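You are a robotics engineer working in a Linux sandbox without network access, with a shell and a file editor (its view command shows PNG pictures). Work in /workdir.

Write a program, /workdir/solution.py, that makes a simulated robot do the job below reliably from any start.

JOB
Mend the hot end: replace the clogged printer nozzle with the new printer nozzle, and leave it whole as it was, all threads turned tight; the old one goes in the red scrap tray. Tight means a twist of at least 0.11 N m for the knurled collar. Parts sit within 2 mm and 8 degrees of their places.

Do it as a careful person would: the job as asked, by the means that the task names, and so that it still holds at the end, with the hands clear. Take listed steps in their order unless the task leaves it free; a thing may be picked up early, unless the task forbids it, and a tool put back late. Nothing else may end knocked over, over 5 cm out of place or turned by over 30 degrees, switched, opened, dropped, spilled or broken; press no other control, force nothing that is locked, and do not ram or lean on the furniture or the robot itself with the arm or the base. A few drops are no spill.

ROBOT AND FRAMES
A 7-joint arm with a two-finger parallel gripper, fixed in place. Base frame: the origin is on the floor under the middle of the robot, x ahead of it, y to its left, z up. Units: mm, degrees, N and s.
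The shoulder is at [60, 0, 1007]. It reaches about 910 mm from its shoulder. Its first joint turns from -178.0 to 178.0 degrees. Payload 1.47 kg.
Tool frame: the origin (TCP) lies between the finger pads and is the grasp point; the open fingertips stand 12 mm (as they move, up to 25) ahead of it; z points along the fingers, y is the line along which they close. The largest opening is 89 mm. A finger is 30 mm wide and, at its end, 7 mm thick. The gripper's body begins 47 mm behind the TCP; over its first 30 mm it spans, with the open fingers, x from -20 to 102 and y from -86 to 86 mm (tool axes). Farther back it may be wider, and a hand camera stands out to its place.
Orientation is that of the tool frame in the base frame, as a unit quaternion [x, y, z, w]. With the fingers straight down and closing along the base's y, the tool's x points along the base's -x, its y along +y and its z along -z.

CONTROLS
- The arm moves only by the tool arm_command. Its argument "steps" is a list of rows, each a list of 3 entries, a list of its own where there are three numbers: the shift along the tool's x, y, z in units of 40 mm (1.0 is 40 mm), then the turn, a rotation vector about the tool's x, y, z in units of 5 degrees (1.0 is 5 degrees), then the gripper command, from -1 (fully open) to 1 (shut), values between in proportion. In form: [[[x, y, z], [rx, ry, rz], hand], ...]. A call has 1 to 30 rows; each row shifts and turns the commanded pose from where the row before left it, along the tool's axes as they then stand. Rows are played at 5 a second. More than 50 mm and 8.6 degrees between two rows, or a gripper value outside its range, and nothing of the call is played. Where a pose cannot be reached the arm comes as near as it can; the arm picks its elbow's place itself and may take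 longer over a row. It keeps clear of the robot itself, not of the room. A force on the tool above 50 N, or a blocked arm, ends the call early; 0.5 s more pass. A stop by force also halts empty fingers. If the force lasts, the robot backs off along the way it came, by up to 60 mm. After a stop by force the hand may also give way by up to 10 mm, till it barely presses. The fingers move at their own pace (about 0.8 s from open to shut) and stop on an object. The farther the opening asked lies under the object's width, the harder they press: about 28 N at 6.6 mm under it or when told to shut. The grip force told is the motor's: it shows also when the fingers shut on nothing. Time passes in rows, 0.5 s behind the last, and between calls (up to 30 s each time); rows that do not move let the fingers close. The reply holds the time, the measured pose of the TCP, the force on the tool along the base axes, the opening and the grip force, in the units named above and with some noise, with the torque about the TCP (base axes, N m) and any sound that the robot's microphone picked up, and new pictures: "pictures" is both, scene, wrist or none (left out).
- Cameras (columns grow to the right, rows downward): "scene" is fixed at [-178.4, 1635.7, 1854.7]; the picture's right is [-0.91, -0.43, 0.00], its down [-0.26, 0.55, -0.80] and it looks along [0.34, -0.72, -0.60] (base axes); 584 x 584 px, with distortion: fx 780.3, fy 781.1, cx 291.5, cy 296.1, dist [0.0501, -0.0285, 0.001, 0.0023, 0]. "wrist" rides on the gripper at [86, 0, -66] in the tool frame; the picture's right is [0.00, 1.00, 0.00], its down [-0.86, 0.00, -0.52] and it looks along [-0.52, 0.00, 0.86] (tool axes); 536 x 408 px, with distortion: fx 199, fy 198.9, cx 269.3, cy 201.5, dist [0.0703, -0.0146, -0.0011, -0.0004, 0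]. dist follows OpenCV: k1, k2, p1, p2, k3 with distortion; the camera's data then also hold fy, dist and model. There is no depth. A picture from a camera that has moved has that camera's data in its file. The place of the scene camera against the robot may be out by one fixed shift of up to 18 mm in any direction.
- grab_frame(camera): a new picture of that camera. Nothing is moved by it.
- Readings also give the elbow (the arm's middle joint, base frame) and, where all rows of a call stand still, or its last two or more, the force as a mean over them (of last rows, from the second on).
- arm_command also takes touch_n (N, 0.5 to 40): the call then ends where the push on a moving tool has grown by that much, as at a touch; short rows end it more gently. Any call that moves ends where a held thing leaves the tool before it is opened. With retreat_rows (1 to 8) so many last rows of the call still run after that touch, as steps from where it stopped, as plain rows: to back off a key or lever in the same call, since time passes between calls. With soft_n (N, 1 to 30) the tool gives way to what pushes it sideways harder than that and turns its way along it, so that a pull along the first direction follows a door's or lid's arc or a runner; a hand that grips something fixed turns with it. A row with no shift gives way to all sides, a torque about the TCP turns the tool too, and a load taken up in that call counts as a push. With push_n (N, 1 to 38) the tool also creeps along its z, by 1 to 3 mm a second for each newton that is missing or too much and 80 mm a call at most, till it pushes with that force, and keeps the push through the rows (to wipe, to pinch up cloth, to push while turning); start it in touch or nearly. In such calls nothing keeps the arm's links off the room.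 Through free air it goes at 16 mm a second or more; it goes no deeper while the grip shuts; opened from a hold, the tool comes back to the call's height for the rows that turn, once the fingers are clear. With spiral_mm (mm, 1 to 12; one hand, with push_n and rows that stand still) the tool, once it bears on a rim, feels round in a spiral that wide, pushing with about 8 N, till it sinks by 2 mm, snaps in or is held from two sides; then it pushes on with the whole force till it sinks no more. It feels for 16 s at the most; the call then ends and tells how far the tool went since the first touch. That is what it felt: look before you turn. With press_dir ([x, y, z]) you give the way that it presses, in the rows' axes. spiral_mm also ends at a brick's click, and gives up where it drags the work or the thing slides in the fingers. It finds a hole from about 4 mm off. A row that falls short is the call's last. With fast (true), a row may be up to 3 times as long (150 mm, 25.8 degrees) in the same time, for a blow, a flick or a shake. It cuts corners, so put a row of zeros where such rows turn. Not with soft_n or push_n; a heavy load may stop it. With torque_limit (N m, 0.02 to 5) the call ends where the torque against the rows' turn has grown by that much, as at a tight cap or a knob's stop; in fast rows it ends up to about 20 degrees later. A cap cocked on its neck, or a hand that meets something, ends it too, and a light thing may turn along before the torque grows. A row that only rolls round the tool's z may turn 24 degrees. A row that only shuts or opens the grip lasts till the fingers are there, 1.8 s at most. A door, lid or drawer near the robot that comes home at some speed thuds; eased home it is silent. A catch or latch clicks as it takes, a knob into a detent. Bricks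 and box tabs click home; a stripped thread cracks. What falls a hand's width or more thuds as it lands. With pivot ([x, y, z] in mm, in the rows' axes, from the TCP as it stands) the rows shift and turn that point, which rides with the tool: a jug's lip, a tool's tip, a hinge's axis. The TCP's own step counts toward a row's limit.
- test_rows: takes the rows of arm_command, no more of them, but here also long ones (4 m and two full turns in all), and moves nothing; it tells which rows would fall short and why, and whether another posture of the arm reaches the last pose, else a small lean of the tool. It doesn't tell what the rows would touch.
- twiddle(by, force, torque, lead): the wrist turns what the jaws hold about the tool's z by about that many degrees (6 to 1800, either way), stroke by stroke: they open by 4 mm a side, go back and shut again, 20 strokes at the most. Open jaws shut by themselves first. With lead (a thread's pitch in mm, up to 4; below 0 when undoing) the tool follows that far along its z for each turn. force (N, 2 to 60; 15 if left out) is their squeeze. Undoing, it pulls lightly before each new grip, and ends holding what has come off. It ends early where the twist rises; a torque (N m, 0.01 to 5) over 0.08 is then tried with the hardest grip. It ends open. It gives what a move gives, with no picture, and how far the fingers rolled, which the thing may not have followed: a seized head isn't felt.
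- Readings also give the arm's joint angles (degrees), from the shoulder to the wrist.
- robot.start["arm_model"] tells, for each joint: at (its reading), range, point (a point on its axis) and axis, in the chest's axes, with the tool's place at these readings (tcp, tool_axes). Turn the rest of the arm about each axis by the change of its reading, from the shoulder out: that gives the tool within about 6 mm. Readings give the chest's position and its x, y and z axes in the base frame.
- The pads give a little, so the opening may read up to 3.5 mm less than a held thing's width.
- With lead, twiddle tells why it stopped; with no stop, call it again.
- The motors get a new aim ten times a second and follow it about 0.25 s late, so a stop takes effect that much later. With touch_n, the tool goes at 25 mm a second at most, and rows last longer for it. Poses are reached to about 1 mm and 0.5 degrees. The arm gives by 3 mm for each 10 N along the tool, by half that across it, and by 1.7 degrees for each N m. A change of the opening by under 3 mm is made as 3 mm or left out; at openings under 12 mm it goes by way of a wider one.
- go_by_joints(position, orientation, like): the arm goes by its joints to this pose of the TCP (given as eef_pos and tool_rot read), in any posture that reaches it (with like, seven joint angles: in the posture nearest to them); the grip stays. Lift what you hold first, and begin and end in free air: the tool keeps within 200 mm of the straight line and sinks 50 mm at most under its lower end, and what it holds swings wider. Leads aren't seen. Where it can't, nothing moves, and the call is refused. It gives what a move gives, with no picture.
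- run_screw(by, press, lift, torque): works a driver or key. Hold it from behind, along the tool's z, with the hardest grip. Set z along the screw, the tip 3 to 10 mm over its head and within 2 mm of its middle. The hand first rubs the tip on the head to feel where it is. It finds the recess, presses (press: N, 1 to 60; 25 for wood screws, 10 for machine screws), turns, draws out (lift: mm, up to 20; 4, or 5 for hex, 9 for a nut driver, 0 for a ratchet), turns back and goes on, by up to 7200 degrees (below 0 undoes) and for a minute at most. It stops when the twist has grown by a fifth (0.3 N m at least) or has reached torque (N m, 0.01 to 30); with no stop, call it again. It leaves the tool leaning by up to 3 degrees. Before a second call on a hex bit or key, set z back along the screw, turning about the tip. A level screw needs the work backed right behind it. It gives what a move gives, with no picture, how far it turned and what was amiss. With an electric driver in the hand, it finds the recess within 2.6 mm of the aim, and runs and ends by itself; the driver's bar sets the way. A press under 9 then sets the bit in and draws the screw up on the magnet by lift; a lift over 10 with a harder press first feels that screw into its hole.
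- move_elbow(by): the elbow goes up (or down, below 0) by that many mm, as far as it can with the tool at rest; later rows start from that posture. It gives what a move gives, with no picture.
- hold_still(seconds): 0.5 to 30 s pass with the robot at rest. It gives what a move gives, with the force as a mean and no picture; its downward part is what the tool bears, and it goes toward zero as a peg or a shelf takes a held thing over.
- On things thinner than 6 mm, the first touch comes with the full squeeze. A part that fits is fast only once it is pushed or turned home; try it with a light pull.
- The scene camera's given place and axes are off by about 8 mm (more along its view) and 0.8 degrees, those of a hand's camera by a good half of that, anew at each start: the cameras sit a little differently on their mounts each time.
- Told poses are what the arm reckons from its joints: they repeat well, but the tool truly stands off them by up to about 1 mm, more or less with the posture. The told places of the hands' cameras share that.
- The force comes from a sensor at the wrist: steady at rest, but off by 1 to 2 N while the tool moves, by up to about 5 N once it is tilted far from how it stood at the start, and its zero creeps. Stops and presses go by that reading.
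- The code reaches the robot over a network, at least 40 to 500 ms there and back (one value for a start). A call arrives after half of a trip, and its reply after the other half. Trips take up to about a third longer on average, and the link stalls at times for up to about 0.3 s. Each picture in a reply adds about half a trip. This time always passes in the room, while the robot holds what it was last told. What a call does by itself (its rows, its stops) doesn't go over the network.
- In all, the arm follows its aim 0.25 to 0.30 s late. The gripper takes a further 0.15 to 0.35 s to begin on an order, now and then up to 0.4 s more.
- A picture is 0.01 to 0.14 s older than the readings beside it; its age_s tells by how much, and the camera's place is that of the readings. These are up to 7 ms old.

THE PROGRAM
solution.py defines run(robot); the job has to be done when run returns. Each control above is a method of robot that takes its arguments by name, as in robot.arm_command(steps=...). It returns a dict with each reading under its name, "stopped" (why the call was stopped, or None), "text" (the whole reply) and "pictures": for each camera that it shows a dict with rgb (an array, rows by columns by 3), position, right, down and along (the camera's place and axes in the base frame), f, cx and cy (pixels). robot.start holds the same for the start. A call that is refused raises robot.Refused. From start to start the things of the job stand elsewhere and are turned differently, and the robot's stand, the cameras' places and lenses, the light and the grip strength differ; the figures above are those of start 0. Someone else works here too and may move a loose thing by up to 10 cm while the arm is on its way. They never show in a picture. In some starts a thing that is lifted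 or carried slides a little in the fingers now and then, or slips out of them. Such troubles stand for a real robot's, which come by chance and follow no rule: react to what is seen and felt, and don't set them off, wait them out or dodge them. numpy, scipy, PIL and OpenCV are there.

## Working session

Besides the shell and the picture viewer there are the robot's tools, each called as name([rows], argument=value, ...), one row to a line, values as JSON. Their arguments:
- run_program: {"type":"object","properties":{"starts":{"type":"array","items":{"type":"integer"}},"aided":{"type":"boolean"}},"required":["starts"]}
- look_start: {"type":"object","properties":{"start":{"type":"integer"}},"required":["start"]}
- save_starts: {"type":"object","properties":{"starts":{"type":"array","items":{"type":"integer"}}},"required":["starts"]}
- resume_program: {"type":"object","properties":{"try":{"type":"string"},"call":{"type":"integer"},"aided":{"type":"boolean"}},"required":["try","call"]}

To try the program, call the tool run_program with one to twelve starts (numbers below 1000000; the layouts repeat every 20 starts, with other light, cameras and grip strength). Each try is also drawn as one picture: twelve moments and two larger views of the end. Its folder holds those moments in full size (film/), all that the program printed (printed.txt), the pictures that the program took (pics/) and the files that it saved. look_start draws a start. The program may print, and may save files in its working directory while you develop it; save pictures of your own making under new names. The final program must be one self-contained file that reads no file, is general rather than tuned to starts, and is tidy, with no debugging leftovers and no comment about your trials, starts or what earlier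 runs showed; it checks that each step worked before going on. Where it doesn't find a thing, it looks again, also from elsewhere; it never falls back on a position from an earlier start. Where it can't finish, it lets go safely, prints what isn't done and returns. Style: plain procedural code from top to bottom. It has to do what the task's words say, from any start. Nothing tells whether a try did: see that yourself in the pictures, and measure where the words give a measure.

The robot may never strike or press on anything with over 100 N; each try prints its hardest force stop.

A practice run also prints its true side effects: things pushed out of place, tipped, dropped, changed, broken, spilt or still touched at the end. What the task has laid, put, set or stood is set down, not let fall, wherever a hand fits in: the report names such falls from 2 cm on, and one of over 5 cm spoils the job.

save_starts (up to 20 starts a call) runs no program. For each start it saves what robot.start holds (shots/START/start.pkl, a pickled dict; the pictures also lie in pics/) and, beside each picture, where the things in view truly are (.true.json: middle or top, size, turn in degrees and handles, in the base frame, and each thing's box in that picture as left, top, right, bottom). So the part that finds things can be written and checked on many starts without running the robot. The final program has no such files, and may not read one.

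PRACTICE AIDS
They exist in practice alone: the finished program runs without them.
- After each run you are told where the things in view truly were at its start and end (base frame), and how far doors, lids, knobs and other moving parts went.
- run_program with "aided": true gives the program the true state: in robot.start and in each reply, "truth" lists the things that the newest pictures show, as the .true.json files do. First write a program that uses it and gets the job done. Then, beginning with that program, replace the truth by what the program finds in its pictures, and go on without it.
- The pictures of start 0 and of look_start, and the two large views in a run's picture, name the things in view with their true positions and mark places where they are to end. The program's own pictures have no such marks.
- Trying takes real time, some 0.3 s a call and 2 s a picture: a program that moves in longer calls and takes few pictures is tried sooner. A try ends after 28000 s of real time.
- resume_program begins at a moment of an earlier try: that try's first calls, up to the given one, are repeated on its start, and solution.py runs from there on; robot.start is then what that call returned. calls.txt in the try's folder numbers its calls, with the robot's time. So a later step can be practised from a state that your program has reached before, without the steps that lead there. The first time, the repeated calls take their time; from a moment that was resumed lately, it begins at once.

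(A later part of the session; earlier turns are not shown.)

```bash
cd /workdir; cat src/p4_space.py src/p5_motion.py
```

```text
# ---------------------------------------------------------------- room to move

# The leaflets stand behind the hot end; the hand keeps out of this box (the hot end's frame).
LEAFLETS = block((-450, 700), (119, 400), (0, 270))
TALLEST = 53.0      # a loose part, which may have been moved unseen


def bench():
    return world['mount'][2, 3]


def hand_balls(gap):
    """Points and balls (x, y, z, radius) that fill the hand and the wrist, in the tool frame."""
    y, z = gap / 2, fingertip(gap)
    balls = [(x, y + out, z - back, 0) for x in (-15, -5, 5, 15)
             for out, back in ((0, 0), (7.5, 0), (0, 10), (7.5, 10), (0, 20), (11, 20), (0, 34), (11, 34))]
    balls += [(0, y + 12, z - 52, 20), (0, y / 2 + 38, -58, 24), (0, 25, -90, 42), (86, 30, -67, 19)]
    balls += [(x, -y, z, radius) for x, y, z, radius in balls]
    return np.array(balls + [(86, 0, -67, 19), (60, 0, -100, 28), (0, 0, -150, 50), (0, 0, -200, 52), (0, 0, -250, 58)])


def thing_balls(name, place):
    points = apply(place, corners(name)[::3])
    return np.c_[points, np.zeros(len(points))]


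def obstacles(ignore):
    """Boxes round the known things, as (frame, solid); the tray counts by its floor and walls."""
    boxes = [(world['mount'], LEAFLETS)]
    for name, place in world.items():
        if name not in ignore:
            solids = TRAY_WALLS if name == 'tray' else [solid for _, layer in SHAPES[name] for solid in layer]
            boxes += [(place, solid) for solid in solids]
    return boxes


def clearance(places, balls, ignore=(), floor=0.0):
    """For each of a stack of poses, how far balls that ride with it stay from the things and the bench.

    The bench is taken to be higher by floor.
    """
    points = apply(places, balls[:, :3])
    room = points[..., 2] - bench() - floor
    for frame, solid in obstacles(ignore):
        local = apply(inverse(frame), points)
        outside = np.maximum(solid.min(0) - local, local - solid.max(0))
        room = np.minimum(room, length(np.maximum(outside, 0)) + np.minimum(outside.max(-1), 0))
    return np.min(room - balls[:, 3], axis=-1)


def heading_of(tools):
    return bearing(tools[..., :3, 1]) - 90


def posture(tools):
    """The distance from shoulder to wrist and the wrist's bend, with the elbow up."""
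    along = tools[..., :3, 2]
    wrist = tools[..., :3, 3] - 247 * along - arm['shoulder']
    ahead = np.sum(wrist * along, -1)
    stretch = np.hypot(ahead, length(wrist - ahead[..., None] * along) - 76)
    crook = np.arccos(np.clip((stretch ** 2 + 351 ** 2 - 298 ** 2) / (2 * stretch * 351), -1, 1))
    slope = (np.arcsin(unit(wrist)[..., 2]) - crook - np.radians(13))[..., None]
    forearm = unit(wrist * (1, 1, 0)) * np.cos(slope) + UP * np.sin(slope)
    return stretch, angle(forearm, along)


def strain(tools):
    """How awkward each of a stack of tool poses is; infinite where the arm can't take it.

    Poses like one that has just failed cost more, so that the next try differs.
    """
    stretch, bend = posture(tools)
    lean = 180 - tilt(tools)
    swing = wrap(bearing(tools[..., :3, 3] - arm['shoulder']) - heading_of(tools) - 180)
    cost = (0.04 * lean + 0.004 * np.abs(wrap(heading_of(tools) - arm['heading']))
            + 0.05 * np.maximum(stretch - 605, 0) + 0.05 * np.maximum(300 - stretch, 0)
            + 0.05 * np.maximum(20 - bend, 0) + 0.04 * np.maximum(np.abs(swing) - 115, 0))
    for failed in arm['failed']:
        cost = cost + 3 * ((length((tools - failed)[..., :3, 3]) < 25) & (length((tools - failed)[..., :3, 0]) < 0.3))
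    outward = angle(tools[..., :3, 2] * (1, 1, 0), (tools[..., :3, 3] - arm['shoulder']) * (1, 1, 0)) < 40
    possible = ((stretch < 636) & (stretch > 230) & (bend < 150) & (lean < np.where(outward, 61, 71))
                & (np.abs(swing) < 155))
    return np.where(possible, cost, np.inf)


def pose_costs(tools, balls, ignore, least=1.5, ample=4.0, floor=0.0):
    """The strain of tool poses plus a charge for tight room; infinite where the room is too small."""
    costs = strain(tools)
    usable = np.isfinite(costs)
    room = clearance(tools[usable], balls, ignore, floor)
    costs[usable] += np.where(room < least, np.inf, 2.5 * np.maximum(1 - room / ample, 0))
    return costs


def free_spots(name, count=1):
    """Free places on the bench before the hot end for a part to stand on, the best first."""
    spots = np.array([world['mount'] @ shift(x, y) for x in range(-220, 221, 10) for y in range(-150, 1, 10)])
    room = clearance(spots, np.array([[0, 0, 5, 0.0]]), {name}, floor=-np.inf)
    local = apply(inverse(world['mount']), spots[:, :3, 3])
    reach = length((spots[:, :3, 3] - arm['shoulder'])[:, :2])
    costs = (length(local) + 0.5 * np.abs(local[:, 1] + 50) + 8 * np.maximum(75 - room, 0)
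             + 3 * np.maximum(np.abs(reach - 510) - 110, 0))
    for failed in arm['failed']:
        costs += 200 * (length((spots - failed)[:, :2, 3]) < 50)
    chosen = []
    for _ in range(count):
        chosen.append(spots[np.argmin(costs)])
        costs += 1000 * (length((spots - chosen[-1])[:, :2, 3]) < 60)
    return chosen


# ---------------------------------------------------------------- moving

def note(reading):
    arm['reading'], arm['tool'] = reading, tool_pose(reading)
    return reading


def force():
    return np.array(arm['reading'].get('mean force') or arm['reading']['ft_force'], float)


def holding():
    return arm['held'] is not None and arm['reading']['grasp_force'] > 1.5 and (
        arm['reading']['finger_gap'] > 0.7 * arm['held'][2])


def check_hold():
    """Raise if the part in the hand has been lost."""
    if arm['held'] and not holding():
        name, in_hand, _ = arm['held']
        arm['held'], arm['dropped'] = None, name
        world[name] = arm['tool'] @ in_hand
        world[name][2, 3] = bench()
        raise RuntimeError(f'the {name} slipped out of the fingers')


def line(start, goal, step, spin=None):
    """Poses from start to goal, turning about the vertical by spin degrees (the short way if left out)."""
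    if spin is None:
        spin = wrap(heading_of(goal) - heading_of(start))
    swing = Rotation.from_matrix(goal[:3, :3] @ (turn(z=spin) @ start)[:3, :3].T).as_rotvec(degrees=True)
    way = goal[:3, 3] - start[:3, 3]
    count = int(max(length(way) / step, (abs(spin) + length(swing)) / 8)) + 1
    return [pose((turn(*swing * share) @ turn(z=spin * share) @ start)[:3, :3], start[:3, 3] + share * way)
            for share in np.arange(1, count + 1) / count]


def rows_through(poses):
    steps = inverse(np.array([arm['tool'], *poses[:-1]])) @ np.array(poses)
    turns = Rotation.from_matrix(steps[:, :3, :3]).as_rotvec(degrees=True)
    return [[(step[:3, 3] / 40).tolist(), (by / 5).tolist(), arm['grip']] for step, by in zip(steps, turns)]


def drive(poses, **options):
    """Take the tool through poses and let it settle. Returns why it stopped early, or None."""
    rows = rows_through(poses + poses[-1:] * 2)
    arm['heard'] = ''
    for first in range(0, len(rows), 30):
        reading = note(arm['robot'].arm_command(steps=rows[first:first + 30], **options))
        arm['heard'] += reading['text']
        if reading['stopped']:
            break
    check_hold()
    return None if 'left the tool' in (reading['stopped'] or '') else reading['stopped']


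def move(goal, step=20.0, within=1.0, **options):
    """Move in a straight line and trim the end. Returns False if the tool met something on the way."""
    for _ in range(4):
        stopped = drive(line(arm['tool'], goal, step), **options)
        if stopped:
            return False
        miss = inverse(goal) @ arm['tool']
        if length(miss[:3, 3]) < within and tilt(miss) < 1.5:
            break
    if length(miss[:3, 3]) > max(within, 3) or tilt(miss) > 3:
        arm['failed'].append(goal)
        raise RuntimeError('the arm did not get to where it was sent')
    return True


def raised(matrix, by):
    return shift(z=by) @ matrix


def set_gap(gap):
    arm['grip'] = float(np.clip(1 - 2 * gap / 89, -1, 1))
    note(arm['robot'].arm_command(steps=[[[0, 0, 0], [0, 0, 0], arm['grip']]]))


def routes(goal):
    """Ways to a goal: up, across and down, ever higher; then the same with the turn made in the open."""
    start = arm['tool']
    roll = arm['reading']['joint angles'][6] + wrap(
        bearing(goal[:3, 3] - arm['shoulder']) - bearing(start[:3, 3] - arm['shoulder']))
    short = wrap(heading_of(goal) - heading_of(start))
    front = apply(world['mount'], (0, -130, 0))
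    for spin in sorted((short, short - np.copysign(360, short)), key=lambda spin: abs(roll - spin)):
        for in_the_open in (False, True):
            for height in np.arange(min(start[2, 3], goal[2, 3]), bench() + 400, 10):
                a, d = (raised(end, max(height - end[2, 3], 0)) for end in (start, goal))
                b, c = (pose(end[:3, :3], (*front[:2], end[2, 3])) for end in (a, d))
                across = line(a, b, 25) + line(b, c, 25, spin) + line(c, d, 25) if in_the_open else line(a, d, 25, spin)
                yield line(start, a, 20), [a] + across, [d] + line(d, goal, 20)


def reachable(poses):
    """Ask the robot whether it can follow a path."""
    rows = rows_through(poses[::-1 - len(poses) // 30][::-1])
    text = arm['robot'].test_rows(steps=rows)['text']
    if 'every row is in reach' not in text: print('TEST', text)
    return 'every row is in reach' in text


def free_route(goal):
    """The first route that keeps the hand, and what it holds, clear of everything."""
    balls, ignore = hand_balls(arm['reading']['finger_gap']), ()
    if arm['held']:
        balls, ignore = np.vstack([balls, thing_balls(*arm['held'][:2])]), {arm['held'][0]}
    floor = TALLEST - 8 if length((goal - arm['tool'])[:2, 3]) > 15 else 0
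    for margin in (10, 4, 0):
        for rise, across, descent in routes(goal):
            path = np.array(across)
            if (posture(path)[0].max() < 642 and clearance(path, balls, ignore, floor).min() > margin
                    and reachable(rise + across + descent)):
                return rise + across + descent
    arm['failed'].append(goal)
    raise RuntimeError('there is no free way for the hand')


def travel(goal, within=2.0):
    """Take the hand to a goal in free air."""
    for _ in range(5):
        stopped = drive(free_route(goal))
        if stopped:
            raise RuntimeError(f'the arm was stopped: {stopped}')
        miss = length((arm['tool'] - goal)[:3, 3])
        if miss < 10:
            break
    if miss > 10 or (miss > within and not move(goal, within=within)):
        raise RuntimeError('the arm did not get to where it was sent')


def lower(height, push, beyond=3.0):
    """Go straight down to meet something with the TCP at a height. Returns how far short it stopped."""
    for _ in range(2):
        drive(line(arm['tool'], raised(arm['tool'], height - beyond - arm['tool'][2, 3]), 2.0), touch_n=push)
        if arm['tool'][2, 3] < height + 2.5:
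            break
    return arm['tool'][2, 3] - height


def snap(camera='wrist'):
    """A picture with the arm at rest."""
    return make_view(note(arm['robot'].arm_command(steps=[[[0, 0, 0], [0, 0, 0], arm['grip']]], pictures=camera)), camera)
```

```bash
cd /workdir; cat src/p6_finding.py
```

```text
# ---------------------------------------------------------------- finding things

def search_hot_end(start):
    """The hot end's rough pose, from the first pictures or else from a sweep round the robot."""
    area = (shift(*arm['shoulder'][:2], USUAL_BENCH_HEIGHT), (-850, 850), (-850, 850))
    views = [make_view(start, camera) for camera in start['pictures']]
    first = bearing(arm['tool'][:3, 3] - arm['shoulder'])
    for swing in (40, 0, -40, -80, -120, -60, 0, 60, 120, None):
        found = sorted((entry for view in views for entry in candidates('hot end', [view], area, 10)),
                       key=lambda entry: -entry[0])
        if found and found[0][0] > 0.55:
            place = found[0][1]
            return place if apply(inverse(place), arm['shoulder'])[1] < 0 else place @ turn(z=180)
        if swing is None:
            raise RuntimeError('the hot end is not to be seen')
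        side = np.clip(first + swing, -150, 150)
        point = arm['shoulder'] + apply(turn(z=side), (400, 0, 90))
        goal = shift(*point) @ pointing_down(side + 90)
        roll = arm['reading']['joint angles'][6] + wrap(side - bearing(arm['tool'][:3, 3] - arm['shoulder']))
        drive(line(arm['tool'], goal, 25, roll - 90))
        move(goal, within=3)
        views = [snap('wrist'), snap('scene')]


def look_at(point, distance, side=None):
    """A picture of a point from about that far ahead of the TCP, if possible from a given side."""
    offset = shift(0.4 * (distance + 66) - 86, 0, -distance)
    tools = np.array([shift(*point) @ pointing_down(heading, lean) @ offset
                      for heading in arm['heading'] + np.arange(0, 360, 15) for lean in (-25, 0, 20, 40)])
    costs = pose_costs(tools, hand_balls(arm['reading']['finger_gap']), (), least=8, ample=25, floor=TALLEST - 8)
    rays = unit((tools @ arm['mount'])[:, :3, 3] - point)
    if side is not None:
        costs += 0.12 * angle(rays, side)
    sight = np.array([[shift(*point + far * ray) for far in range(15, 110, 8)] for ray in rays])
    costs += 0.6 * np.clip(8 - clearance(sight, np.zeros((1, 4)), SEAT, floor=-np.inf).min(1), 0, 12)
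    if not np.isfinite(costs.min()):
        raise RuntimeError('the camera can not get there')
    travel(tools[np.argmin(costs)], within=5)
    return snap()


def finger_offset(views):
    """How far along the tool the open fingers seem to stand from where they are."""
    views = [dict(view, tool=np.eye(4)) for view in views]
    guess = max((shift(z=z) for z in range(-24, 25)),
                key=lambda place: sum(support(view, 'open fingers', place) for view in views))
    return fit('open fingers', guess, views, (0.5, 0.5, 3, 0, 0, 0), (4, 2, 2))[2, 3]


def find_hot_end():
    """Measure the hot end's pose, and the hand camera's mount with it, from several sides."""
    set_gap(89)
    world.clear()
    place = world['mount'] = search_hot_end(arm['robot'].start)
    side = bearing(place[:3, 3] - arm['shoulder'])
    arm['heading'] = min(bearing(place[:3, 0]) + np.array([0, 180]), key=lambda h: abs(wrap(side - h - 180)))
    travel(place @ shift(0, -90, 320) @ turn(z=arm['heading'] - bearing(place[:3, 0])) @ pointing_down(0), within=5)
    views = [snap()]
    found = candidates('hot end', views, (place, (-120, 120), (-120, 120)), 3)
    if not found or found[0][0] < 0.5:
        raise RuntimeError('the hot end is not where it seemed to be')
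    place = found[0][1] if angle(found[0][1][:3, 0], place[:3, 0]) < 90 else found[0][1] @ turn(z=180)
    place = world['mount'] = fit('hot end', place, views, (20, 20, 30, 0, 0, 10))
    middle_heading = side + 180
    for swing, back, height in ((wrap(arm['heading'] - middle_heading), 30, 200), (100, 15, 135), (0, 15, 135),
                                (-100, 15, 135), (wrap(arm['heading'] - middle_heading), 0, 135)):
        travel(shift(*apply(place, (0, -back, height))) @ pointing_down(middle_heading + swing), within=3)
        views.append(snap())
        place = world['mount'] = fit('hot end', place, views, (20, 20, 100, 0, 0, 10), (12, 6, 3, 2), calibrate=True)
    along = finger_offset(views)
    arm['mount'] = shift(z=-along) @ arm['mount']
    place = fit('hot end', raised(place, along), views, (2, 2, 2, 0, 0, 2), (2, 2))
    if min(support(view, 'hot end', place) for view in views[2:]) < 0.5:
        raise RuntimeError('the views of the hot end do not agree')
    world['mount'] = place
    arm['heading'] = min(bearing(place[:3, 0]) + np.array([0, 180]), key=lambda h: abs(wrap(arm['heading'] - h)))
    for name in ('duct', 'sock', 'collar', 'old nozzle'):
        world[name] = seat(name)
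    arm['views'] = views[:1]


def seat(name):
    return raised(world['mount'], SEAT[name])


def on_axis(name):
    """Whether a part stands on the hot end, wholly or partly home."""
    local = inverse(world['mount']) @ world[name]
    return length(local[:2, 3]) < 6 and tilt(local) < 15 and local[2, 3] > SEAT[name] - 3


def on_hot_end(name, place):
    """Whether a part at a place is up on the hot end, straight or not."""
    local = apply(inverse(world['mount']) @ place, middle(name))
    return length(local[:2]) < 45 and local[2] > 40


def outermost(name):
    """Whether the hot end has nothing on it that belongs over a part, or in its place."""
    return not any(other != name and other in world and on_axis(other) and LAYER[other] >= LAYER[name] for other in SEAT)


def in_tray(name):
    local = apply(inverse(world['tray']) @ world[name], middle(name))
    return bool(np.all(np.abs(local) < (46, 36, 40)))


def work_area():
    return world['mount'], (-450, 470), (-250, 135)


def plausibility(name, place):
    """Nought for a pose inside a fixed thing, less than one inside a loose thing, which may have moved."""
    inner = shift(*middle(name)) @ np.diag([0.7, 0.7, 0.7, 1]) @ shift(*-middle(name))
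    loose = {other for other in SEAT if other == name or (other in world and not on_axis(other))}
    if on_hot_end(name, place):
        return 1.0 * outermost(name)
    free = [clearance(place[None], thing_balls(name, inner), ignore, floor=-np.inf)[0] > -1
            for ignore in (loose | {'tray'}, {name})]
    return 0.9 * free[0] + 0.1 * free[1]


def levels_near(point):
    """The heights over the bench of the surfaces round a point."""
    tops = {'mount': 7.1, 'tray': 4.0, 'stand': 36.0}
    return [0.0] + [top for name, top in tops.items() if name in world and length((world[name][:3, 3] - point)[:2]) < 85]


def inspect(name, guess):
    """Look at a supposed part closely from two sides. Returns the best (agreement, pose) there."""
    centre = apply(guess, middle(name))
    views = [look_at(centre, 100)]
    eye = unit(camera_pose(views[0])[:3, 3] - centre)
    wanted = guess[:3, 2] if abs(guess[2, 2]) < 0.7 and abs(eye @ guess[:3, 2]) < 0.35 else np.cross(eye, UP)
    views.append(look_at(centre, 100, unit(wanted) * (1 if wanted @ world['mount'][:3, 1] < 0 else -1) + UP))
    places = [fit(name, guess, views, (10, 10, 0.5, 0, 0, 20), (4, 2, 2))]
    for level in levels_near(centre):
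        area = (shift(centre[0], centre[1], bench() + level), (-60, 60), (-60, 60))
        places += [place for _, place in candidates(name, views, area, 2)[:6]]
    places += [fit(name, place, views, (3, 3, 2, 6, 6, 8), (4, 2, 2)) for place in places]
    scores = [agreement(views, name, place) * plausibility(name, place)
              - 0.05 * (np.abs(np.subtract(RESTS[name], tilt(place))).min() > 0.01) for place in places]
    if max(scores) < 0.8:
        odd = odd_poses(name, views, centre)
        places += odd
        scores += [agreement(views, name, place) * plausibility(name, place) - 0.1 for place in odd]
    print('inspect', name, np.round(apply(inverse(world['mount']), centre)), [(round(float(scores[i]), 2), round(tilt(places[i])), int(i)) for i in np.argsort(scores)[::-1][:4]])
    return max(scores), places[np.argmax(scores)]


def seen_on_axis(name):
    """Look whether a part stands on the hot end, and note how high if it does."""
    travel(shift(*world['mount'][:3, 3]) @ shift(z=135) @ pointing_down(arm['heading']), within=3)
    view = snap()
    tries = [fit(name, raised(seat(name), height), [view], (0.3, 0.3, 3, 0, 0, 0), (4, 2, 2))
             for height in range(0, 92 - int(SEAT[name]), 5)]
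    scores = [support(view, name, place) * (place[2, 3] > seat(name)[2, 3] - 2.5) for place in tries]
    place = tries[np.argmax(scores)]
    print('on axis', name, np.round(scores, 2), np.round((place - seat(name))[:3, 3], 1))
    if max(scores) > 0.6:
        world[name] = place
    return max(scores) > 0.6


def lookouts(name):
    """Pictures in which to seek a thing: of where it was last, then of the whole work area."""
    if name in world:
        yield look_at(world[name][:3, 3], 170)
    else:
        yield from list(arm['views'])
    for x, y in ((0, -70), (-240, -40), (240, -40), (-120, 50), (120, 50), (-330, -120), (-330, 50), (330, -120)):
        try:
            arm['views'].append(look_at(apply(world['mount'], (x, y, 0)), 240))
        except RuntimeError:
            continue
        yield arm['views'][-1]


def suspects(name):
    """Poses that are worth a close look: what the lookouts show, and the top of the hot end."""
    for view in lookouts(name):
        found = [(score * plausibility(name, place), place) for score, place in candidates(name, [view], work_area())]
        yield from [place for score, place in sorted(found, key=lambda entry: -entry[0])[:6] if score > 0.45]
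        if outermost(name):
            yield raised(world['mount'], 80) @ shift(*-middle(name))


def locate(name):
    """Find a part wherever it stands or lies, and note its pose."""
    set_gap(89)
    if outermost(name) and seen_on_axis(name):
        return
    seen = []
    for place in suspects(name):
        centre = apply(place, middle(name))
        if all(length(centre - other) > 25 for _, _, other in seen):
            world[name] = place
            try:
                seen.append((*inspect(name, place), centre))
            except RuntimeError:
                seen.append((0, place, centre))
            del world[name]
            if seen[-1][0] > 0.72:
                break
    world.pop(name, None)
    score, place, _ = max(seen, key=lambda entry: entry[0], default=(0, None, None))
    if score < 0.5:
        raise RuntimeError(f'the {name} is not to be seen')
    world[name] = place


def locate_fixture(name, looks=9):
    """Find the tray or the stand in at most so many pictures. Returns whether it was found."""
    for _, view in zip(range(looks), lookouts(name)):
        found = candidates(name, [view], work_area(), 3)
        if found and found[0][0] > 0.55:
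            world[name] = found[0][1]
            return True
    return False


def find_tray():
    if not locate_fixture('tray'):
        raise RuntimeError('the scrap tray is not to be seen')


def survey():
    find_tray()
    locate_fixture('stand', 3)
    locate('new nozzle')


def refit(name, view, least):
    """Bring a resting thing's pose up to date from one picture. Returns whether it is still there."""
    place = fit(name, slide(view, name, world[name], 8)[1], [view], (3, 3, 0.2, 0, 0, 6), (3, 2, 2))
    score = support(view, name, place)
    print('refit', name, round(score, 2), np.round((place - world[name])[:3, 3], 1))
    if score > least:
        world[name] = place
    return score > least


def take_stock(name):
    """After trouble with a part: find it again, and its loose neighbours if they have moved."""
    locate(name)
    for other in ('tray', *SEAT):
        if other != name and other in world and length((world[other] - world[name])[:3, 3]) < 170:
            if other == 'tray':
                find_tray()
            elif not on_axis(other) and not refit(other, look_at(world[other][:3, 3], 120), 0.55):
                locate(other)
```

```bash
cd /workdir; cat src/p7_handling.py src/p8_job.py
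```

```text
# ---------------------------------------------------------------- handling parts

# Ways to hold a part: the turn about its axis from closing along its y, its width there, the opening to
# ask for, the stretch of its axis that the pads bear on, and how far past its middle the fingertips go.
HOLDS = {
    'duct': [(0, 48, 0, (27, 35), 11), (90, 77, 0, (0, 35), 6)],
    'sock': [(90, 36, 28, (0, 28), 2)],
    'collar': [(90, 28, 0, (0, 13), 3)],
    'old nozzle': [(90, 12, 0, (33, 46), 4), (90, 5, 0, (0, 29), 5)],
    'new nozzle': [(90, 12, 0, (33, 46), 4), (90, 5, 0, (0, 29), 5)],
}
# Tilts at which a fallen part, let go of on its edge, tips on to the next side towards upright.
TIPS = {'duct': (10, 90), 'sock': (25, 105), 'collar': (45, 102.5)}
# The height of a part's foot at which it is clear of the hot end.
CLEAR = {'duct': 95, 'sock': 95, 'collar': 95, 'old nozzle': 73, 'new nozzle': 73}
FLANGE = np.array([(0, y, z) for y in (-5.5, 0, 5.5) for z in (29.5, 33)])


def grasps(name, hold, starts, goals):
    """Tool poses, in a part's frame, that give a hold and that the arm may take at both ends, and their costs."""
    heading, width, _, (low, high), usual = hold
    tip = fingertip(width)
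    tools = np.array([shift(z=(low + high) / 2) @ pointing_down(heading, lean) @ shift(z=usual - tip)
                      for lean in range(-175, 181, 5)])
    tools = tools[np.isfinite(sum(strain(ends[:, None] @ tools).min(0) for ends in (starts, goals)))]
    step = 1 if 'nozzle' in name else 2
    offsets = np.array([shift(across, 0, deeper) for across in range(-14, 15, step) for deeper in range(-8, 9, step)])
    tools = tools[:, None] @ offsets
    local = apply(inverse(tools), np.vstack([np.linspace((0, 0, low), (0, 0, high), 15), FLANGE]))
    inside_pad = np.minimum(15 - np.abs(local[..., 0]), tip - local[..., 2])
    grip = np.clip(inside_pad[..., :15] / 3, 0, 1).mean(-1) * (high - low)
    usable = (grip >= 3.5) & (('nozzle' not in name) | (inside_pad[..., 15:].max(-1) < 0))
    costs = np.abs(offsets[:, :3, 3]) @ (0.1, 0, 0.15) + 0.8 * np.maximum(8 - grip, 0)
    return tools[usable], costs[usable], grip[usable]


def turns_of(name):
    """The turns about its axis that leave a part looking the same."""
    return np.array([turn(z=by) for by in range(0, 360, 180 if name == 'duct' else 15)])


def lying_at(name, spots, leans):
    """Poses in which a part rests on one of some spots at one of some tilts, at any heading."""
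    poses = []
    for lean in leans:
        rest = turn(x=lean) @ shift(*-middle(name))
        rest = raised(rest, -apply(rest, corners(name))[:, 2].min())
        poses += [spot @ turn(z=heading) @ rest @ turn(z=spin)
                  for spot in spots for heading in range(0, 360, 15) for spin in (0, 180)]
    return np.array(poses)


def alike(name):
    """The poses that look the same as a part's present one."""
    place = world[name]
    if name != 'duct':
        level = np.cross(UP, place[:3, 2]) if 10 < tilt(place) < 170 else world['mount'][:3, 0]
        place = place @ turn(z=bearing(level @ place[:3, :3]))
    return place @ turns_of(name)


def plan(name, starts, goals):
    """The best way to take a part at one of some poses so that it can go to one of some others, or None.

    It holds the grasp, what that costs at each start, the best start, the part's width and the openings.
    """
    best, least = None, np.inf
    for rank, hold in enumerate(HOLDS[name]):
        _, width, shut, _, _ = hold
        tools, costs, grips = grasps(name, hold, starts, goals)
        tips = np.array([(x, width / 2, fingertip(width), 0) for x in range(-15, 16, 10)])
        bounds = costs + rank
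        for ends in (goals, starts):
            hopeful = bounds < least
            bounds[hopeful] += pose_costs(ends[:, None] @ tools[hopeful], tips, set(world) - {'mount'}, floor=-1.2).min(0)
        for index in np.argsort(bounds):
            for room, extra in ((6, 2.5), (11, 1), (22, 0)) if bounds[index] < least else ():
                opening = min(width + room, 89)
                balls = np.vstack([hand_balls(opening), hand_balls(width)])
                picks = pose_costs(starts @ tools[index], balls, {name}, floor=-1.2)
                cost = costs[index] + rank + picks.min()
                if cost < least:
                    cost += pose_costs(goals @ tools[index], balls, {name}, floor=-1.2).min()
                if cost == np.inf:
                    break
                if cost + extra < least:
                    least = cost + extra
                    best = {'grasp': tools[index], 'costs': picks, 'from': starts[np.argmin(picks)],
                            'width': width, 'opening': opening, 'shut': shut, 'cost': least, 'grip': grips[index]}
    return best


def plan_regrasp(name, goals):
    """The cheapest way to a fallen part's goals by way of a free spot: (whole cost, way there, poses there)."""
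    now, spots = tilt(world[name]), free_spots(name, 5)
    options = [(np.inf, None, None)]
    for lean in [lean for lean in TIPS.get(name, ()) if lean < now - 35][-1:]:
        places = lying_at(name, spots[:3], (lean,))
        way = plan(name, alike(name), places)
        if way:
            options.append((way['cost'] + 1 + lean / 25, way, places))
    if len(options) == 1:
        places = lying_at(name, spots, (min(RESTS[name], key=lambda rest: abs(rest - now)),))
        onward = plan(name, places, goals) if now < 135 or 'nozzle' in name else None
        if onward:
            places = places[onward['costs'] < onward['costs'].min() + 1]
        way = plan(name, alike(name), places)
        if way:
            options.append((way['cost'] + 1 + (onward['cost'] if onward else 20), way, places))
    return min(options, key=lambda option: option[0])


def height_over(name, tool, gap):
    """How far the hand has to rise for its fingertips to be well over a part."""
    tips = apply(tool, hand_balls(gap)[:, :3])[:, 2].min()
    return max(apply(world[name], corners(name))[:, 2].max() - tips, 0) + 15


def reach_round(name, way):
    """Put the open fingers round a part; a loose one is looked at from above and again between them."""
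    world[name] = way['from']
    tool = world[name] @ way['grasp']
    rise = height_over(name, tool, way['opening'])
    travel(raised(tool, rise))
    set_gap(way['opening'])
    for least in (None,) if on_axis(name) else (0.5, 0.3):
        if least and not refit(name, snap(), least):
            raise RuntimeError(f'the {name} is not where it was')
        tool = world[name] @ way['grasp']
        if length((tool - arm['tool'])[:2, 3]) > 1.5:
            move(raised(tool, max(arm['tool'][2, 3] - tool[2, 3], 0)), step=5, within=1.5, touch_n=6)
        if length((tool - arm['tool'])[:3, 3]) > 1:
            move(tool, step=4, touch_n=4)
        if length((tool - arm['tool'])[:3, 3]) > 3:
            arm['failed'].append(tool)
            raise RuntimeError(f'the fingers met something beside the {name}')


def note_grip(name, way):
    """Check that the fingers have closed on the part, and note how it sits between them."""
    in_hand = inverse(arm['tool']) @ world[name]
    in_hand[1, 3] -= apply(in_hand, middle(name))[1]
    arm['held'], arm['opening'] = (name, in_hand, way['width']), way['opening']
    if not holding() or arm['reading']['finger_gap'] > way['width'] + 3:
        arm['held'] = None
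        arm['failed'].append(arm['tool'])
        set_gap(way['opening'])
        raise RuntimeError(f'the fingers did not close on the {name}')


def lift_off(name):
    """Draw the held part up off the hot end; the duct has to come out of its catch first."""
    for _ in range(12 if name == 'duct' and on_axis(name) else 0):
        drive([raised(arm['tool'], 2.5 + max(-force()[2], 0) * 0.3)])
        if 'pop' in arm['heard'] or arm['tool'][2, 3] > tool_for(seat(name))[2, 3] + 5:
            break
    foot = apply(held_pose(), corners(name))[:, 2].min()
    if not move(raised(arm['tool'], max(bench() + CLEAR[name] - foot, 5)), step=6, within=3):
        raise RuntimeError(f'the {name} does not come off')


def take(name, way):
    """Close the fingers on a part, and draw it off the hot end if it is on it."""
    print('take', name, round(way['cost'], 2), 'tilt', round(tilt(way['from'])), 'lean', np.round(180 - tilt(way['from'] @ way['grasp'])), np.round(way['grasp'][:3, 3], 1), way['opening'])
    reach_round(name, way)
    set_gap(way['shut'])
    note_grip(name, way)
    if on_hot_end(name, world[name]):
        lift_off(name)


def held_pose():
    return arm['tool'] @ arm['held'][1]


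def tool_for(goal):
    """The tool pose that brings the held part to a goal."""
    return goal @ inverse(arm['held'][1])


def easiest(goals):
    """The one of some poses of the held part that suits the hand best."""
    name, _, width = arm['held']
    costs = pose_costs(tool_for(goals), np.vstack([hand_balls(arm['opening']), hand_balls(width)]), {name}, least=-1)
    if not np.isfinite(costs.min()):
        raise RuntimeError(f'the {name} can not be put there as it is held')
    return goals[np.argmin(costs)]


def see_in_hand():
    """Look whether the part has slid in the fingers, and note how it sits now. Returns the picture."""
    name, in_hand, width = arm['held']
    view = snap()
    check_hold()
    place = fit(name, held_pose(), [view], (1.5, 0.2, 1.5, 0.5, 3, 5), (8, 4, 2, 2), axes=view['tool'])
    slid = length(apply(place, corners(name)) - apply(held_pose(), corners(name))).max()
    d = inverse(view['tool']) @ place @ inverse(in_hand)
    print('in hand', name, round(support(view, name, place), 2), round(slid, 1), np.round(apply(d, apply(in_hand, middle(name))) - apply(in_hand, middle(name)), 1), np.round(Rotation.from_matrix(d[:3, :3]).as_rotvec(degrees=True), 1))
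    if slid > (5 if 'nozzle' in name else 1.7) and support(view, name, place) > max(0.55, support(view, name, held_pose()) + 0.1):
        arm['held'] = (name, inverse(view['tool']) @ place, width)
    return view


def let_go():
    """Open the fingers and draw them up off the part."""
    name = arm['held'][0]
    world[name], arm['held'] = held_pose(), None
    set_gap(arm['opening'])
    move(raised(arm['tool'], height_over(name, arm['tool'], arm['opening'])), step=10, within=3)


def hover(goal, height):
    """Carry the held part to over a goal and look at it there. Returns the picture."""
    travel(raised(tool_for(goal), height))
    return see_in_hand()


def set_down(goal):
    """Lower the held part, from over a resting pose, until it touches, and let go of it."""
    name = arm['held'][0]
    if not move(raised(tool_for(goal), 8), within=1.5, touch_n=6) or lower(tool_for(goal)[2, 3], 2.5, 8) > 5:
        arm['failed'].append(arm['tool'])
        raise RuntimeError(f'something is in the way of the {name}')
    print('set down', name, round((held_pose() - goal)[2, 3], 1))
    let_go()
    world[name] = goal


def put_down(goals):
    goal = easiest(goals)
    hover(goal, 15)
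    set_down(goal)


def fetch(name, goals):
    """Take a part so that it can go to one of some poses; a fallen one may be turned on the bench first."""
    for _ in range(5):
        way = plan(name, alike(name), goals)
        direct = way['cost'] if way else np.inf
        cost, first, places = plan_regrasp(name, goals) if direct > 4 else (np.inf, None, None)
        if way and direct <= cost:
            return take(name, way)
        if not first:
            break
        take(name, first)
        put_down(places)
        locate(name)
    raise RuntimeError(f'the {name} can not be taken as it lies')


# ---------------------------------------------------------------- the job

# How far a part stands over its seat before it is turned or pressed home.
PROUD = {'duct': 1.0, 'sock': 0.0, 'collar': 3.0, 'new nozzle': 2.0}
TWIST = 0.18        # N m, well over the 0.11 that counts as tight


def over_seat(name):
    return world[name][2, 3] - seat(name)[2, 3]


def twist_collar(by, **options):
    """Turn the collar until the hand stops by itself. Returns why it stopped."""
    way = {'from': raised(seat('collar'), over_seat('collar')), 'opening': 42, 'width': 28,
           'grasp': shift(z=28.7) @ pointing_down(arm['heading'] - bearing(world['mount'][:3, 0]))}
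    reach_round('collar', way)
    for _ in range(3):
        reading = note(arm['robot'].twiddle(by=by, lead=1.0 if by > 0 else -1.0, **options))
        print('twiddle', reading['eef_pos'], reading['text'].split('fingers rolled')[-1].replace('\n', ' '))
        if reading['stopped']:
            break
    arm['grip'] = 1.0 if reading['grasp_force'] > 5 else 1 - 2 * reading['finger_gap'] / 89
    if 'come off' in (reading['stopped'] or ''):
        world['collar'] = arm['tool'] @ inverse(way['grasp'])
        note_grip('collar', way)
    return reading['stopped'] or ''


def stands_free(name):
    room = clearance(world[name][None], thing_balls(name, np.eye(4)), {name}, floor=-np.inf)[0]
    return tilt(world[name]) < 10 and world[name][2, 3] < bench() + 3 and room > 15


def take_off(name):
    """Take a part off the hot end, or from where it fell, and stand it on the bench."""
    if stands_free(name):
        return
    if name == 'collar' and on_axis(name):
        if 'come off' not in twist_collar(-1440, force=30, torque=0.5):
            raise RuntimeError('the collar does not come off')
        lift_off(name)
    else:
        fetch(name, lying_at(name, free_spots(name), (0,)))
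    put_down(lying_at(name, free_spots(name), (0,)))
    if not refit(name, snap(), 0.5):
        raise RuntimeError(f'the {name} is not where it was put')


def scrap(name):
    """Set a part down in the middle of the tray, also if it has fallen into it, and see that it is there."""
    leans = RESTS[name][:1] if tilt(world[name]) < 40 else RESTS[name][1:]
    if not in_tray(name) or arm['dropped'] == name:
        arm['dropped'] = None
        fetch(name, lying_at(name, [raised(world['tray'], 4)], leans))
        for _ in range(3):
            goal = easiest(lying_at(name, [raised(world['tray'], 4)], leans))
            before = world['tray']
            if not refit('tray', hover(goal, 30), 0.5):
                find_tray()
            if length((world['tray'] - before)[:3, 3]) < 8:
                break
        set_down(goal)
    find_tray()
    if not refit(name, snap(), 0.5):
        locate(name)
    if not in_tray(name):
        raise RuntimeError(f'the {name} is not in the tray')


def feel_for_hole(width):
    """Let the held part, which bears on a rim, feel its way in."""
    down = arm['tool'][:3, :3].T @ -UP
    note(arm['robot'].arm_command(steps=[[[0, 0, 0], [0, 0, 0], arm['grip']]] * 5,
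                                  push_n=5, spiral_mm=width, press_dir=down.tolist()))
    check_hold()


def insert(name, goals):
    """Lower the held part onto its seat as far as it goes with a light push, and let go of it.

    Where it doesn't go on, it is tried to either side, the way that it can slide in the fingers.
    """
    goal = easiest(goals)
    clear = CLEAR[name] - SEAT[name] - PROUD[name]
    hover(goal, clear)
    tool = tool_for(goal)
    sideways = unit(np.cross(UP, tool[:3, 1]))
    for aside in (0, 4, -4, 8, -8):
        over = shift(*sideways * aside) @ raised(tool, clear)
        if length((over - arm['tool'])[:3, 3]) > 0.8:
            move(over, within=0.8)
        short = lower(tool[2, 3], 4)
        if short > 2.5:
            print('early', name, round(short, 1), np.round((arm['tool'] - tool)[:3, 3], 1))
            feel_for_hole(2 if 'nozzle' in name else 4)
            short = lower(tool[2, 3], 4) if arm['tool'][2, 3] > tool[2, 3] + 2.5 else 0
        print('insert', name, aside, round(arm['tool'][2, 3] - tool[2, 3], 1), np.round((arm['tool'] - tool)[:3, 3], 1))
        if short < 10:
            return let_go()
        move(raised(arm['tool'], over[2, 3] - arm['tool'][2, 3]), step=6, within=3)
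    raise RuntimeError(f'the {name} does not go on')


def put_on(name):
    """Put a part on the hot end, and see that it has gone down as far as it should."""
    if on_axis(name) and over_seat(name) < PROUD[name] + 1.5:
        return
    goals = raised(seat(name), PROUD[name]) @ turns_of(name)
    fetch(name, goals)
    insert(name, goals)
    if not seen_on_axis(name) or over_seat(name) > PROUD[name] + 1.5:
        raise RuntimeError(f'the {name} does not sit in its place')


def screw_on(name):
    """Put the collar on and turn it tight; one that jams too high up comes off again."""
    put_on(name)
    reason = twist_collar(1440, force=20, torque=TWIST)
    if not seen_on_axis(name):
        raise RuntimeError('the collar is not on the hot end')
    if over_seat(name) > 1.5:
        take_off(name)
        raise RuntimeError('the collar did not run down its thread')
    if 'torque asked for' not in reason:
        raise RuntimeError('the collar is not tight')


def press_on(name):
    """Put the duct on and press it home with the fingertips, on both sides of the nozzle, until it snaps."""
    put_on(name)
    top = shift(*seat(name)[:3, 3]) @ shift(z=36.5 + fingertip(21)) @ pointing_down(arm['heading'])
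    travel(raised(top, 20))
    set_gap(21)
    lower(top[2, 3], 3)
    calm = force()
    inward = unit((arm['shoulder'] - top[:3, 3]) * (1, 1, 0))
    for _ in range(30):
        push = force() - calm
        drive([shift(*(push * (1, 1, 0) / 8 + 0.3 * inward - 1.5 * UP)) @ arm['tool']])
        snapped = 'snap' in arm['heard']
        if snapped or (force() - calm)[2] > 41:
            break
    print('press', snapped, np.round(force(), 1), np.round(arm['tool'][:3, 3] - top[:3, 3], 1))
    move(raised(top, 20), within=3)
    set_gap(89)
    if not seen_on_axis(name) or over_seat(name) > (1.5 if snapped else 0.5):
        raise RuntimeError('the duct has not snapped home')


STEPS = [
    ('find the hot end', find_hot_end, None),
    ('find the tray and the new nozzle', survey, None),
    ('take off the duct', take_off, 'duct'),
    ('take off the sock', take_off, 'sock'),
    ('unscrew the collar', take_off, 'collar'),
    ('put the clogged nozzle in the tray', scrap, 'old nozzle'),
    ('put in the new nozzle', put_on, 'new nozzle'),
    ('screw the collar tight', screw_on, 'collar'),
    ('put on the sock', put_on, 'sock'),
    ('press on the duct', press_on, 'duct'),
    ('see that the clogged nozzle is still in the tray', scrap, 'old nozzle'),
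]


def free_hand():
    """Set down whatever is held, open the fingers and lift the hand clear."""
    try:
        if arm['held']:
            name = arm['held'][0]
            put_down(lying_at(name, free_spots(name, 3), RESTS[name] + TIPS.get(name, ())))
    except (RuntimeError, arm['robot'].Refused):
        if arm['held']:
            lower(bench(), 3)
            let_go()
    if 'mount' in world:
        set_gap(min(arm['reading']['finger_gap'] + 6, 89))
        drive(line(arm['tool'], raised(arm['tool'], max(bench() + 135 - arm['tool'][2, 3], 0)), 10))


def carry_out(text, step, name):
    """Try a step a few times, taking stock anew after each failure. Returns whether it worked."""
    arm['failed'] = []
    for attempt in range(6):
        try:
            if attempt:
                free_hand()
            if name and (attempt or name not in world):
                take_stock(name)
            step(*[name] if name else [])
            return True
        except (RuntimeError, arm['robot'].Refused) as trouble:
            print(f'Trying to {text}: {trouble}.')
    return False


def run(robot):
    """Do the steps in turn, and leave the hand empty and clear."""
    note(robot.start)
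    view = make_view(robot.start, 'wrist')
    arm.update(robot=robot, grip=-1.0, held=None, dropped=None, heading=0.0, views=[], mount=inverse(view['tool']) @ view['told'],
               shoulder=np.array(robot.start['chest position']) + robot.start['arm_model']['point'][1])
    for number, (text, step, name) in enumerate(STEPS):
        if not carry_out(text, step, name):
            print('Not done: ' + '; '.join(text for text, _, _ in STEPS[number:]) + '.')
            break
    else:
        print('The hot end is mended.')
    try:
        free_hand()
    except (RuntimeError, robot.Refused) as trouble:
        print(f'The hand may not be clear: {trouble}.')
```

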